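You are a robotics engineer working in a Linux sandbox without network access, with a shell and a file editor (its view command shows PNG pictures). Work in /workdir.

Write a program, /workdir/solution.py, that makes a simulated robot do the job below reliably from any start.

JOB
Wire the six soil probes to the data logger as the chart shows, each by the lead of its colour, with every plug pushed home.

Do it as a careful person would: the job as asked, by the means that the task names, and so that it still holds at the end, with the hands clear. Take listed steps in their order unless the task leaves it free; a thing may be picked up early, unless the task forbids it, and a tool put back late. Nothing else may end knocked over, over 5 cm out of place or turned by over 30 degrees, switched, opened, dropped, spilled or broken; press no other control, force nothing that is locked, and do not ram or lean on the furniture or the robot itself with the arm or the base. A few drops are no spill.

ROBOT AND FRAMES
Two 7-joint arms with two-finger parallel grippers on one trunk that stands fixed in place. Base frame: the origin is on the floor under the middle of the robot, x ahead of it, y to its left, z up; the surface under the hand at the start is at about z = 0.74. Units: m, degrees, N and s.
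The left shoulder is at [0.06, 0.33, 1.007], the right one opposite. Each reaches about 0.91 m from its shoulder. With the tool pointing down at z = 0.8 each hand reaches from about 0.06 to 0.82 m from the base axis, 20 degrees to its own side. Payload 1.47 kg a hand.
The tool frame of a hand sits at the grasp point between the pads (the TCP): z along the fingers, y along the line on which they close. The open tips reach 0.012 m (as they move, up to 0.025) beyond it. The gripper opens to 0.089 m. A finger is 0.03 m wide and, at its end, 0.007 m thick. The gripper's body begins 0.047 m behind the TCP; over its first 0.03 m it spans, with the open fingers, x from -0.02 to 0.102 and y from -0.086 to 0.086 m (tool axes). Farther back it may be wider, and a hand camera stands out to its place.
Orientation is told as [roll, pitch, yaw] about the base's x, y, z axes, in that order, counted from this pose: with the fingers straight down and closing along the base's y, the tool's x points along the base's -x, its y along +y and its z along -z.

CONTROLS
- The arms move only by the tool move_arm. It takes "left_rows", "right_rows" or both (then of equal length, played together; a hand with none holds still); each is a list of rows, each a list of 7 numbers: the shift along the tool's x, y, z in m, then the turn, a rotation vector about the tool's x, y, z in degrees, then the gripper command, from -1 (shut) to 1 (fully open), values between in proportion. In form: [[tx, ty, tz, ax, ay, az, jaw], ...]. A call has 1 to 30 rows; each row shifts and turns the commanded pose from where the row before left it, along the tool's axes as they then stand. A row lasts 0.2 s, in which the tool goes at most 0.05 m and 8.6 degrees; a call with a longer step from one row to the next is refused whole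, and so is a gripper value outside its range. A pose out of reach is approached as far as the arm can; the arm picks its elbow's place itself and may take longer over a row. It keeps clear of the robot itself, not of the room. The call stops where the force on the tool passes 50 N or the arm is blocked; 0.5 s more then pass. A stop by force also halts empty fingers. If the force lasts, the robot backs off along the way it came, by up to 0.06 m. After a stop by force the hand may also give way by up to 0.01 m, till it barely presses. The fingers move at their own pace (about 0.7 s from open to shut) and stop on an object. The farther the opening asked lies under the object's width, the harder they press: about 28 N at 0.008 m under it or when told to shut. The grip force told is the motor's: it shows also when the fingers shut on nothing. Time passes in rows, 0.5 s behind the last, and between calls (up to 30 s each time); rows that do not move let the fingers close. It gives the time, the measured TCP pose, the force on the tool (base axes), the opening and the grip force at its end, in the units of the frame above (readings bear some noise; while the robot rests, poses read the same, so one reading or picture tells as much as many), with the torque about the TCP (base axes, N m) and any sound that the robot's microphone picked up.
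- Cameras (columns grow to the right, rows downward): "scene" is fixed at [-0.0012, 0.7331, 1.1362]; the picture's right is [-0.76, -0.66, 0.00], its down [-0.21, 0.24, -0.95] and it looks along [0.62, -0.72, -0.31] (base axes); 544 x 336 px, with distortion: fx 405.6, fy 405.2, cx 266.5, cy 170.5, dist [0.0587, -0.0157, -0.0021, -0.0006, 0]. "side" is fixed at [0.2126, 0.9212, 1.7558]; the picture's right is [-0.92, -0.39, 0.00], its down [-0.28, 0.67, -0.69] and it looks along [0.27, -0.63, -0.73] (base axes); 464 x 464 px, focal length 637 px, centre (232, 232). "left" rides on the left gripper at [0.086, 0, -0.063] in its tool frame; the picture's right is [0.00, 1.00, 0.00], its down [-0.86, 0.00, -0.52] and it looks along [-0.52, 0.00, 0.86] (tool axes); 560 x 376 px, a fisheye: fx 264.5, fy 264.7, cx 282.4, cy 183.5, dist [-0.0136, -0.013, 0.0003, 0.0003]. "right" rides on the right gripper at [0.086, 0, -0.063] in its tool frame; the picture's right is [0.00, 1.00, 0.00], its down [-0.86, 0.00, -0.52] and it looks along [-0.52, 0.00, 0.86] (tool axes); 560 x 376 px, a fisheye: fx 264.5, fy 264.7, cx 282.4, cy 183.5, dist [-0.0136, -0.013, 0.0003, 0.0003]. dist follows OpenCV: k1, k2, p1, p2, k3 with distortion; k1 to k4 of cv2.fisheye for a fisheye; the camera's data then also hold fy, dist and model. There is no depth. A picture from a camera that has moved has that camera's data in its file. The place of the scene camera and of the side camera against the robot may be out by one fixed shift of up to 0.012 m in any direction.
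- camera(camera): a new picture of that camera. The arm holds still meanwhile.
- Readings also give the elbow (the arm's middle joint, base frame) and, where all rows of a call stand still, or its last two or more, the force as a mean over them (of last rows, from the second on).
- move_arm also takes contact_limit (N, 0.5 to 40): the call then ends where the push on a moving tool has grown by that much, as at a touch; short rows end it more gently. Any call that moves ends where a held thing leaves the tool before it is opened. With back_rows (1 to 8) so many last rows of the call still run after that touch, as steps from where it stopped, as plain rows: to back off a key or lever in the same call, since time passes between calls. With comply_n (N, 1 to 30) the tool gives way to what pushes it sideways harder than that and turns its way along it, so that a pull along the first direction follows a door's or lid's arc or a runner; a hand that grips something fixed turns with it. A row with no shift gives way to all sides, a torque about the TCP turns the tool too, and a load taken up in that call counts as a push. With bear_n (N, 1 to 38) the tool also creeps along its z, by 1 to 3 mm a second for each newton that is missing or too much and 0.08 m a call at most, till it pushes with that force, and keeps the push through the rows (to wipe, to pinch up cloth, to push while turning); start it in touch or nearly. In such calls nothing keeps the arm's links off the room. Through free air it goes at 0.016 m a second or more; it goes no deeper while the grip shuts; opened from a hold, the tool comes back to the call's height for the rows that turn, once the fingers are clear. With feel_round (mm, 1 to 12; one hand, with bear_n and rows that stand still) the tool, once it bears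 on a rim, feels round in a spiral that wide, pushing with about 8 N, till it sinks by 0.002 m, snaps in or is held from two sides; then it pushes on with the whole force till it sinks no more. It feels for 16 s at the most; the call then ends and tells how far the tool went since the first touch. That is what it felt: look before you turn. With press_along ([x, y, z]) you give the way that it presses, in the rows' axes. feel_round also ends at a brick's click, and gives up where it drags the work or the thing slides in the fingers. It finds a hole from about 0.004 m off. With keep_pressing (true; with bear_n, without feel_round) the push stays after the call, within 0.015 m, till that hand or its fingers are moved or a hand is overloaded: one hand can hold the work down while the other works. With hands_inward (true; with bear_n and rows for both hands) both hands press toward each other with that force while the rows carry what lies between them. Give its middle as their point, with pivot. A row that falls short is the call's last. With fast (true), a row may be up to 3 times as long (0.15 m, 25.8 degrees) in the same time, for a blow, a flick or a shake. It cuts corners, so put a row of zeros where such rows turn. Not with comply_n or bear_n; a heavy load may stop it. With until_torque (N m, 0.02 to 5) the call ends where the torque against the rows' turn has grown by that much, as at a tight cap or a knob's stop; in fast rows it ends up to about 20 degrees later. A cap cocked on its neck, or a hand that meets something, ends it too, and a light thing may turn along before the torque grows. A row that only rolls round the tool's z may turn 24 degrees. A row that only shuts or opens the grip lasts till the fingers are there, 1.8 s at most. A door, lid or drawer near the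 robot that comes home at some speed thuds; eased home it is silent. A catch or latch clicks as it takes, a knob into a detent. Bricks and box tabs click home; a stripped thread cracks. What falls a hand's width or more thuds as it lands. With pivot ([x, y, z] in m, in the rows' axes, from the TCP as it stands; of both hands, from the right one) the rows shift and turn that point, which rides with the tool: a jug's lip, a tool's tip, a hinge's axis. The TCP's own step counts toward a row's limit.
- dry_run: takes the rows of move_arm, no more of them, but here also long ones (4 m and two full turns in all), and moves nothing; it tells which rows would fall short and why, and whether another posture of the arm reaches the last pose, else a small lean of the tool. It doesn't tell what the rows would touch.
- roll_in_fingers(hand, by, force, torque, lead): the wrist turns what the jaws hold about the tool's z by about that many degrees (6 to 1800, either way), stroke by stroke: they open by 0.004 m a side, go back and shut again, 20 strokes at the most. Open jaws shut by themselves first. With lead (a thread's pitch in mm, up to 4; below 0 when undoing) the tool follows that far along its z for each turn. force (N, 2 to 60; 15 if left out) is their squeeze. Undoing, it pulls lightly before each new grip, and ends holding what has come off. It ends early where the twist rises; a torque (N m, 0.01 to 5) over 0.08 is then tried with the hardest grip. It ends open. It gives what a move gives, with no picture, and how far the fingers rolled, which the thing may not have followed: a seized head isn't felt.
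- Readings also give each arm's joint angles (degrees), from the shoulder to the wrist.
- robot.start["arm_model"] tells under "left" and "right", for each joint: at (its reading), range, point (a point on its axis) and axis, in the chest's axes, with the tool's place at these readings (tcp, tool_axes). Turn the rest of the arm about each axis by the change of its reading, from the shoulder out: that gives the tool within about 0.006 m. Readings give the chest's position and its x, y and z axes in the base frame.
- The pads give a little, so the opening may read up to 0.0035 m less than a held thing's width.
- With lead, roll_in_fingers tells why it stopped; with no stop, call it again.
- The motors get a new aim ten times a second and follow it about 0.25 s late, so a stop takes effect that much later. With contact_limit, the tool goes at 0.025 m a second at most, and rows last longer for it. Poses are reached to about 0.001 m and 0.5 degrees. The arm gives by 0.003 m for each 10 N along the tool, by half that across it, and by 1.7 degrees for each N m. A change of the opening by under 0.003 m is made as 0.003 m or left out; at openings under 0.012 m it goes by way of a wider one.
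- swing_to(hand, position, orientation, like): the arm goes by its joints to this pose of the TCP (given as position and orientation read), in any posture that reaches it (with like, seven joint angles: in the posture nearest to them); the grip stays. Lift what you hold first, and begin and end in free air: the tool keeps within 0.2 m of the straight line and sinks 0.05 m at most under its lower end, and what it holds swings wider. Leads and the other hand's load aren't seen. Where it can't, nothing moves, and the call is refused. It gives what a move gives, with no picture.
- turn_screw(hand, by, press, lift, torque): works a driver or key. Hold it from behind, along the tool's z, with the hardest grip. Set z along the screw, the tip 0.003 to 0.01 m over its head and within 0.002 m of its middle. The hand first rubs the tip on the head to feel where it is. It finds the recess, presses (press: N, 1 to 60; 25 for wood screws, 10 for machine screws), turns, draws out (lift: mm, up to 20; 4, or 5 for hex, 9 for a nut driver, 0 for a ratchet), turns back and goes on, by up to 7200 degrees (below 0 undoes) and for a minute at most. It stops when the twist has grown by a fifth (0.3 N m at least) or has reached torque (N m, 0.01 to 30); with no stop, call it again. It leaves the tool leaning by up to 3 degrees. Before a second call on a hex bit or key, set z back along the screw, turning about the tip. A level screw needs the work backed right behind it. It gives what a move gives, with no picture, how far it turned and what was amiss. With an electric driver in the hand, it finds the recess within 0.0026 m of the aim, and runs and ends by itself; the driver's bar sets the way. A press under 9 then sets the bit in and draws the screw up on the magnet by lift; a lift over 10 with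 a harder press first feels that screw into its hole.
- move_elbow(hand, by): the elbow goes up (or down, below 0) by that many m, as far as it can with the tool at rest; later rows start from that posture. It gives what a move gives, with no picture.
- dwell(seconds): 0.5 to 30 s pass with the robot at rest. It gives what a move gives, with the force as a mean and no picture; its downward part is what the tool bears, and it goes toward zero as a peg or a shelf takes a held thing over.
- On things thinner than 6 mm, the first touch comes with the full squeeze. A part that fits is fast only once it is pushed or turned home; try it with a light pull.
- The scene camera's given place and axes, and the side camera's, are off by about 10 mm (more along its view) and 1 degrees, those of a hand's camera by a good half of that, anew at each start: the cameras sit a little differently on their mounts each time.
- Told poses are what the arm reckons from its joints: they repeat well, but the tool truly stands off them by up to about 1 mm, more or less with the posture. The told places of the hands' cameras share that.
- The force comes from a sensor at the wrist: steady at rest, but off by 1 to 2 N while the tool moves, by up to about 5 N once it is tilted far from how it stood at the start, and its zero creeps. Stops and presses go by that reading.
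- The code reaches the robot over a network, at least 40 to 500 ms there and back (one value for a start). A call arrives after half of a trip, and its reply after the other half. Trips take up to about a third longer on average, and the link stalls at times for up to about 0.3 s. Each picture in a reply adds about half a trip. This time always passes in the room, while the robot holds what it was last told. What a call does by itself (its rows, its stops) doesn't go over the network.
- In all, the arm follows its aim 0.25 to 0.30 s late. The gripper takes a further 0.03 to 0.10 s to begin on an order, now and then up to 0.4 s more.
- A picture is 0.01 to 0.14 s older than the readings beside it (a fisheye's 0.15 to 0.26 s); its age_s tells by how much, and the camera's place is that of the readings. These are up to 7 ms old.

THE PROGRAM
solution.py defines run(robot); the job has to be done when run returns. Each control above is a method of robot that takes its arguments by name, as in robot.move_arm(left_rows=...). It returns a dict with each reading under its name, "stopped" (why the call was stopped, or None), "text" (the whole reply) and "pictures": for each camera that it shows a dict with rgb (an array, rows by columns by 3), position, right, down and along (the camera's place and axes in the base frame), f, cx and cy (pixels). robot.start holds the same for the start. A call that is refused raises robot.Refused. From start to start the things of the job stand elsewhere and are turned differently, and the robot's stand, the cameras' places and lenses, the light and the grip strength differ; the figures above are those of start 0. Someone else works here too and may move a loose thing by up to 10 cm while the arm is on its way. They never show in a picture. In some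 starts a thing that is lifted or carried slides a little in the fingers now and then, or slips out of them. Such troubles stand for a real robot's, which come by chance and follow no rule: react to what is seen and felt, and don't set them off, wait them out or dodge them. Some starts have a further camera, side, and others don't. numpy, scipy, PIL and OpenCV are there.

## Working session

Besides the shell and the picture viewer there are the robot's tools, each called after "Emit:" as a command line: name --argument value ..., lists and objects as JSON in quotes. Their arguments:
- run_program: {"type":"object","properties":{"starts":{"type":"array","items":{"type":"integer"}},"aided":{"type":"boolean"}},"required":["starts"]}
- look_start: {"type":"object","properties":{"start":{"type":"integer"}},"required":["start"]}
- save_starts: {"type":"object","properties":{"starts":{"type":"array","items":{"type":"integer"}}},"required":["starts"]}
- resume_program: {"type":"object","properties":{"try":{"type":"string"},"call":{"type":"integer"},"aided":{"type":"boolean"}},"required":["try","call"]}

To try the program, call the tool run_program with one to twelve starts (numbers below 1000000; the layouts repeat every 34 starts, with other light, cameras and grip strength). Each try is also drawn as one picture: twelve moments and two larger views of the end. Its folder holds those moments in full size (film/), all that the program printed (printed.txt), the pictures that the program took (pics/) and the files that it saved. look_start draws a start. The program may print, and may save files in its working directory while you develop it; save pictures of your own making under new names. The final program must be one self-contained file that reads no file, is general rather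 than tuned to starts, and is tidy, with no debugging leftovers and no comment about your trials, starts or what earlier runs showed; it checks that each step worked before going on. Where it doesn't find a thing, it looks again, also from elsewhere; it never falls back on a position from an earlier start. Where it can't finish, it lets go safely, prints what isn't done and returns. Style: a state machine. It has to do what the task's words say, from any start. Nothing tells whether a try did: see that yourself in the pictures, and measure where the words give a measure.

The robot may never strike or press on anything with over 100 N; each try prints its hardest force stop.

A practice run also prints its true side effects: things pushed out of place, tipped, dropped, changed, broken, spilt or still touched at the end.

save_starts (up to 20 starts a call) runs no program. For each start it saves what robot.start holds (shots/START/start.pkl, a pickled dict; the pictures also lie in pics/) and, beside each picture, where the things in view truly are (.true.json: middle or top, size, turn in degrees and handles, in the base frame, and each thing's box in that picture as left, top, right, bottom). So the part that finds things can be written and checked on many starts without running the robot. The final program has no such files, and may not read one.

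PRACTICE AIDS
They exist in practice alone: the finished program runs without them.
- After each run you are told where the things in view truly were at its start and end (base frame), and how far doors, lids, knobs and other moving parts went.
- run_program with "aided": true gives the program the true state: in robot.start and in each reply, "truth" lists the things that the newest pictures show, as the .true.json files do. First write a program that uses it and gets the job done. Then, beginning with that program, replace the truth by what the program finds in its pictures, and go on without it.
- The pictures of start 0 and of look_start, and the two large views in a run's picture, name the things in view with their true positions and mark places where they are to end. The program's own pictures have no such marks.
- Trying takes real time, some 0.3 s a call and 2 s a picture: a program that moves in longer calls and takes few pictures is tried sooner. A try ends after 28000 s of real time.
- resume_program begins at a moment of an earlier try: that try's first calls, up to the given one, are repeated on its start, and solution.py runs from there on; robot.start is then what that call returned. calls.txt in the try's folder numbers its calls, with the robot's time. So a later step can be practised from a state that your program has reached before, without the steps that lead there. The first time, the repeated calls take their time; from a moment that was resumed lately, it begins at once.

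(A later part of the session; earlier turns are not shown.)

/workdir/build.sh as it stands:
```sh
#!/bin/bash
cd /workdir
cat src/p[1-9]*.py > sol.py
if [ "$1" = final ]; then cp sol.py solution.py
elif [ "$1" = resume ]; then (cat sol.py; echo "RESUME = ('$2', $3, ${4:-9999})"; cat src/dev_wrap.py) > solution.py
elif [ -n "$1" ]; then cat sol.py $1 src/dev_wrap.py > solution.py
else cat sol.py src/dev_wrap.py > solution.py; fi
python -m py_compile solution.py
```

View /workdir/runs/089_start147/film.png

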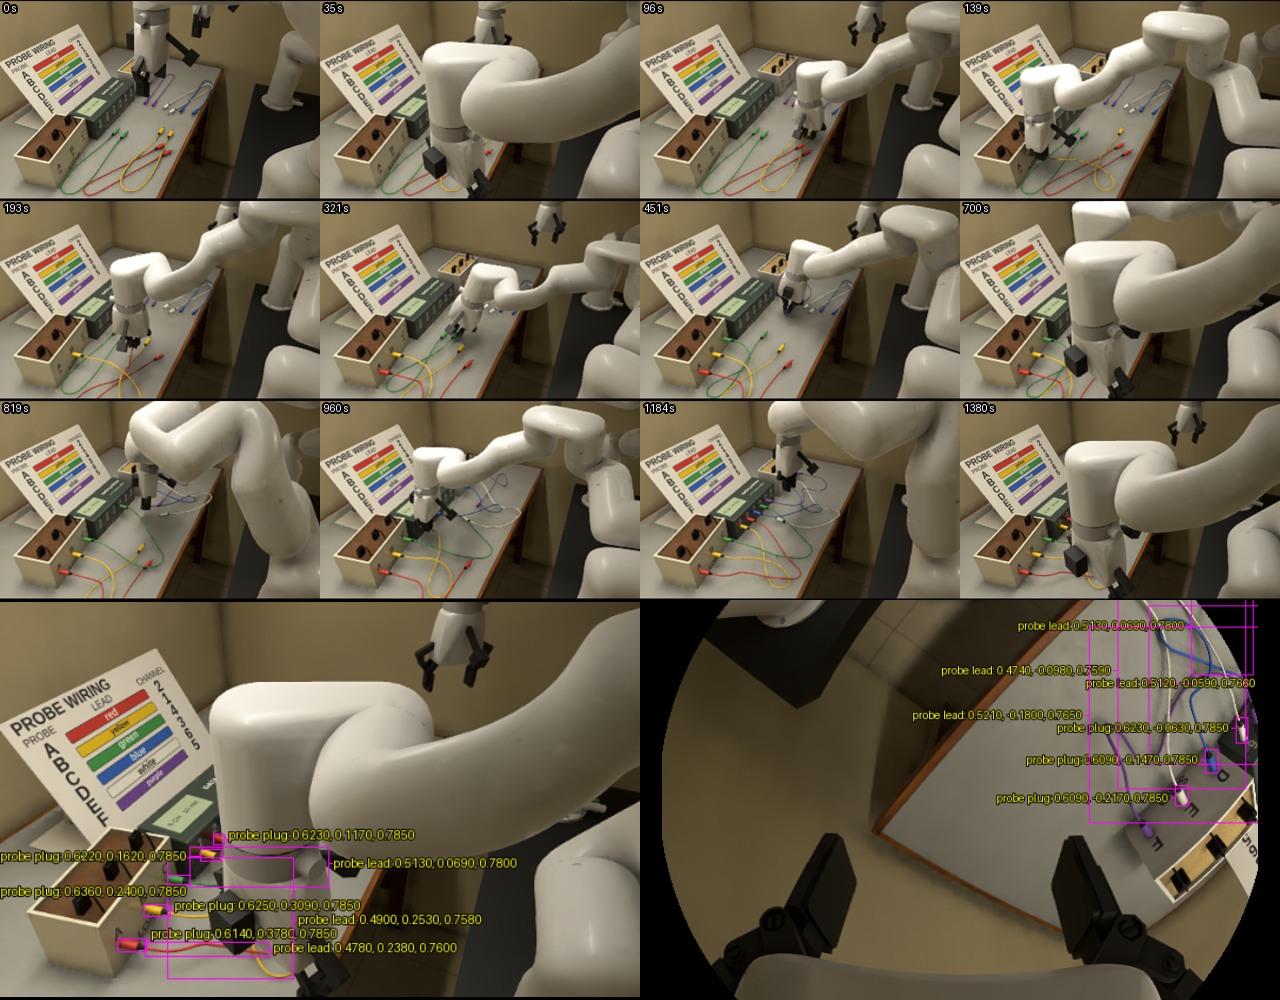

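```bash
cd /workdir; cat runs/089_start147/printed.txt | head; awk '$2>330 && $2<520' runs/089_start147/calls.txt | tr '\n' ';' | sed 's/ s move_arm//g'; echo; ls runs/089_start147/pics | grep png | tr '\n' ' '; cat mix.py; grep -l "50 N\|force on the tool" runs/08*/out.txt | head; grep -h ">>" runs/088*/out.txt | sed 's/.*>> //' | cut -c1-50 | sed 's/[0-9.]\+/N/g' | sort | uniq -c | sort -rn | head
```

```text
GRIP: the fingers don't get the purple plug alone
152 332.4;153 333.7;154 336.2;155 337.6;156 337.6 s camera;157 340.0;158 343.4;159 343.5 s camera;160 345.1;161 347.1;162 350.0;163 350.8;164 351.8;165 352.6;166 354.9;167 357.9;168 359.9;169 361.9;170 363.7;171 365.5;172 367.3;173 369.1;174 372.6;175 373.6;176 373.7 s camera;177 377.6;178 381.0;179 382.4;180 384.6;181 386.8;182 388.1;183 389.7;184 389.8 s camera;185 395.8;186 397.2;187 403.9;188 407.4;189 409.0;190 410.8 s swing_to;191 414.4;192 415.8;193 415.8 s camera;194 418.9;195 422.3;196 422.4 s camera;197 424.1;198 425.9;199 429.2;200 430.0;201 431.0;202 431.8;203 434.2;204 438.2;205 439.8;206 441.3;207 442.9;208 444.5;209 446.1;210 447.7;211 451.5;212 454.9;213 455.9;214 463.0;215 464.4;216 465.9;217 469.2 s swing_to;218 472.2;219 478.8;220 480.0;221 481.2;222 482.6 s swing_to;223 485.0;224 486.4;225 486.4 s camera;226 488.5;227 491.9;228 491.9 s camera;229 493.6;230 495.4;231 498.1;232 498.9;233 499.9;234 500.7;235 503.1;236 506.1;237 509.7;238 513.5;239 517.0;
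000_left.png 000_right.png 000_scene.png 000_side.png 006_right.png 009_right.png 011_right.png 014_right.png 016_right.png 018_right.png 021_right.png 023_right.png 026_right.png 033_left.png 035_left.png 038_left.png 040_left.png 043_left.png 045_left.png 048_left.png 050_left.png 057_left.png 061_left.png 084_left.png 094_left.png 104_left.png 108_left.png 128_left.png 149_left.png 159_left.png 163_left.png 166_left.png 190_left.png 194_left.png 212_left.png 221_left.png 231_left.png 234_left.png 266_right.png 269_right.png 287_right.png 296_right.png 301_right.png 305_right.png 323_right.png 331_right.png 336_right.png 340_right.png 358_right.png 366_right.png 374_right.png 377_right.png 395_right.png 402_right.png 411_right.png 418_left.png 421_left.png 439_left.png 447_left.png 454_left.png 459_left.png 461_left.png 464_left.png 473_left.png 479_left.png 482_left.png 499_left.png 509_left.png 514_left.png 517_left.png 536_left.png 544_left.png 553_left.png 557_left.png 581_left.png 585_left.png 603_left.png 611_left.png 617_left.png 619_left.png 621_left.png 623_left.png 625_left.png 627_left.png 657_right.png 659_right.png 662_right.png 681_right.png 691_right.png 704_right.png 706_right.png 711_left.png import sys
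from dev import *
# mix.py run:n[:x0,y0,x1,y1] ... -> v/a.png
ims=[]
for a in sys.argv[1:]:
    p=a.split(':'); V={v.n:v for v in views(p[0])}; n=min(V,key=lambda k:abs(k-int(p[1]))); im=V[n].rgb[::-1,::-1]
    c=[int(x) for x in p[2].split(',')] if len(p)>2 else (0,0,560,376)
    im=im[c[1]:c[3],c[0]:c[2]]; s=590/im.shape[1]; im=cv2.resize(im,(590,396),interpolation=cv2.INTER_CUBIC)
    ims.append(label(im,f'{p[0][-7:]} {n}'))
save(ims,2)
runs/080_start57/out.txt
runs/080_start68/out.txt
runs/080_start69/out.txt
runs/080_start71/out.txt
runs/080_start72/out.txt
runs/080_start73/out.txt
runs/080_start74/out.txt
runs/080_start75/out.txt
runs/080_start76/out.txt
runs/080_start77/out.txt
    204 stopped in row N (left hand): the force on the to
    144 heard: snap
    120 stopped in row N (right hand): the force on the t
     50 stopped in row N (left hand): the force on the too
     15 stopped in row N (right hand): the force on the to
```

```bash
cd /workdir; python - <<'E'
import glob,os,cv2,numpy as np
d='runs/089_start147/'
cams=[l.split() for l in open(d+'calls.txt') if 'camera' in l]
pics=[p for p in sorted(glob.glob(d+'pics/*.png')) if not os.path.basename(p).startswith('000')]
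print(len(cams),len(pics))
m={os.path.basename(p)[:3]:c[:2] for p,c in zip(pics,cams)}
for k in ('454','459','461','464','473','479','482'): print(k,m[k])
ims=[cv2.resize(cv2.imread(d+f'pics/{k}_left.png')[::-1,::-1],(590,396)) for k in ('461','464','473','482')]
cv2.imwrite('v/a.png',np.vstack([np.hstack(ims[:2]),np.hstack(ims[2:])]))
E
sed -n '428,446p' runs/089_start147/calls.txt
```

```text
88 88
454 ['403', '862.1']
459 ['407', '871.8']
461 ['409', '877.4']
464 ['412', '884.7']
473 ['421', '901.9']
479 ['426', '913.0']
482 ['429', '918.8']
428 918.7 s move_arm
429 918.8 s camera
430 920.4 s move_arm
431 922.2 s move_arm
432 925.3 s move_arm
433 926.0 s move_arm
434 927.0 s move_arm
435 927.9 s move_arm
436 930.3 s move_arm
437 933.3 s move_arm
438 935.2 s move_arm
439 937.0 s move_arm
440 939.0 s move_arm
441 940.8 s move_arm
442 942.0 s move_arm
443 943.0 s move_arm
444 946.6 s move_arm
445 947.6 s move_arm
446 947.6 s camera
```

View /workdir/v/a.png

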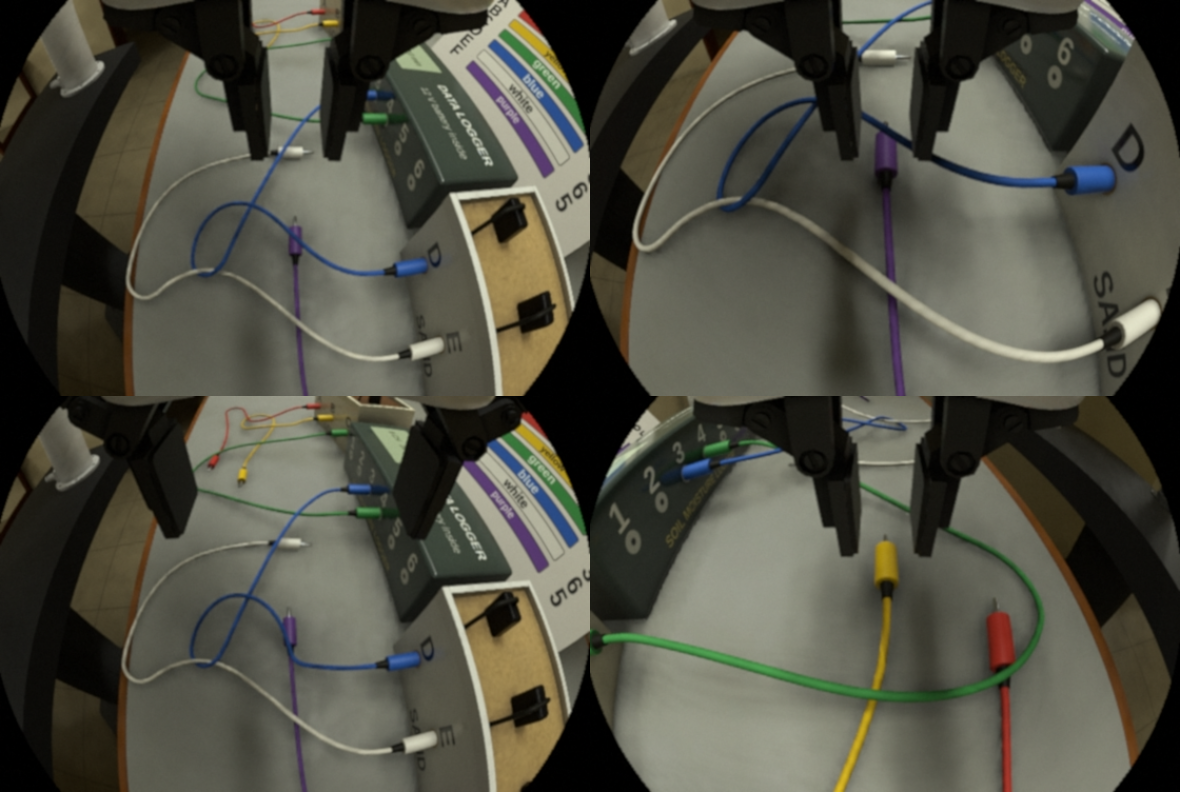

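```bash
cd /workdir; sed -n '410,422p' runs/089_start147/calls.txt; cat > solution.py <<'E'
def run(robot):
    print("\n".join(l for l in robot.start["text"].splitlines() if not l.startswith(("right_", "chest"))))
E
```

```text
410 881.3 s move_arm
411 884.7 s move_arm
412 884.7 s camera
413 886.3 s move_arm
414 888.3 s move_arm
415 890.6 s move_arm
416 891.4 s move_arm
417 892.5 s move_arm
418 893.4 s move_arm
419 900.3 s move_arm
420 901.9 s move_arm
421 901.9 s camera
422 905.8 s move_arm
```

Emit:
resume_program --try "089_start147" --call 417

```text
start 147: the program ran to its end; ended at 892 s after 0 calls; force stops 1, the hardest at 50 N; side effects: purple lead a is still touched; blue lead is still touched; picture: runs/090_start147/film.png
truly, at the start (base frame, m): probe lead middle [0.478, 0.278, 0.742]; probe plug middle [0.381, 0.15, 0.746], turned 84.0 degrees; probe plug middle [0.414, 0.131, 0.746], turned 97.0 degrees; probe lead middle [0.43, 0.214, 0.745]; probe plug middle [0.405, 0.058, 0.746], turned 173.0 degrees; probe plug middle [0.443, 0.056, 0.746], turned 14.0 degrees; probe lead middle [0.587, 0.29, 0.742]; probe plug middle [0.558, 0.134, 0.746], turned 160.0 degrees; probe plug middle [0.596, 0.13, 0.746], turned 6.0 degrees; probe lead middle [0.376, -0.26, 0.746]; probe plug middle [0.363, -0.105, 0.746], turned -14.0 degrees; probe plug middle [0.416, -0.098, 0.747], turned -10.0 degrees; probe lead middle [0.411, -0.23, 0.743]; probe plug middle [0.452, -0.072, 0.746], turned -21.0 degrees; probe plug middle [0.486, -0.091, 0.746], turned -15.0 degrees; probe lead middle [0.563, -0.247, 0.742]
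truly, at the end (base frame, m): probe lead middle [0.462, 0.396, 0.75]; probe plug middle [0.418, 0.222, 0.747], turned 138.0 degrees; probe plug middle [0.614, 0.378, 0.785], turned 109.0 degrees; probe lead middle [0.505, 0.334, 0.751]; probe plug middle [0.625, 0.309, 0.785], turned -96.0 degrees; probe plug middle [0.47, 0.167, 0.747], turned -3.0 degrees; probe lead middle [0.484, 0.162, 0.761]; probe plug middle [0.622, 0.028, 0.785], turned 93.0 degrees; probe plug middle [0.636, 0.24, 0.785], turned 106.0 degrees; probe lead middle [0.502, -0.058, 0.766]; probe plug middle [0.609, -0.146, 0.784], turned 46.0 degrees; probe plug middle [0.623, 0.072, 0.785], turned -89.0 degrees; probe lead middle [0.436, -0.092, 0.75]; probe plug middle [0.53, 0.019, 0.747], turned -98.0 degrees; probe plug middle [0.609, -0.217, 0.785], turned -87.0 degrees; probe lead middle [0.511, -0.279, 0.753]
time_s: 892.5
left_position: [0.5164, -0.1151, 0.7765]
left_orientation: [-1.1, 0.4, 84.3]
left_contact_force: [1.1, -1.0, 1.8]
left_mean force: [1.83, -0.27, 4.46]
left_wrist_torque: [-0.08, -0.14, -0.02]
left_finger_gap: 0.0027
left_finger_force: 26.6
left_joint angles: [36.6, 45.0, 10.3, 84.7, -10.0, 50.0, -45.5]
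left_elbow: [0.2501, 0.177, 1.177]
left joints allow a turn about the tool's z of: [150.0, -250.0]
heard: thud
stops so far: 1, the hardest at 50 N
stopped in row 1 (left hand): the force on the tool passed its limit at 50 N (the readings are from after the stop); the commanded pose is now the measured one
```

```bash
cd /workdir; ./build.sh final; cmp solution.py bak/final_c13.py && echo restored
cat > t_end.py <<'E'
import sys,glob,os,json,cv2,numpy as np
import importlib.util
# last pictures of each try, rectified from above round the boxes
ims=[]
for d in sorted(glob.glob(f'runs/{sys.argv[1]}_*')):
    pics=[p for p in sorted(glob.glob(d+'/pics/*.png'),key=lambda p:int(os.path.basename(p).split('_')[0]))][-3:]
    row=[cv2.resize(cv2.imread(p)[20:356,60:500],(330,252),interpolation=cv2.INTER_AREA) for p in pics]
    im=np.hstack(row); cv2.putText(im,d[-3:],(4,22),0,0.8,(0,255,255),2); ims.append(im)
for k in range(0,len(ims),6):
    part=ims[k:k+6]; part+= [np.zeros_like(part[0])]*(6-len(part))
    cv2.imwrite(f'v/end{k//6}.png',np.vstack([np.hstack(part[i:i+2]) for i in (0,2,4)]))
E
python t_end.py 089; cat runs/089_start131/pics/$(ls runs/089_start131/pics | grep json | tail -1) | head -c 600
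```

```text
restored
{"position": [0.3667, -0.0648, 0.9603], "right": [0.2538, 0.9672, 0.0001], "down": [0.6094, -0.16, 0.7765], "along": [0.7511, -0.1971, -0.6302], "f": 264.5, "cx": 282.4, "cy": 183.5, "fy": 264.7, "dist": [-0.0136, -0.013, 0.0003, 0.0003], "model": "fisheye", "age_s": 0.19}
```

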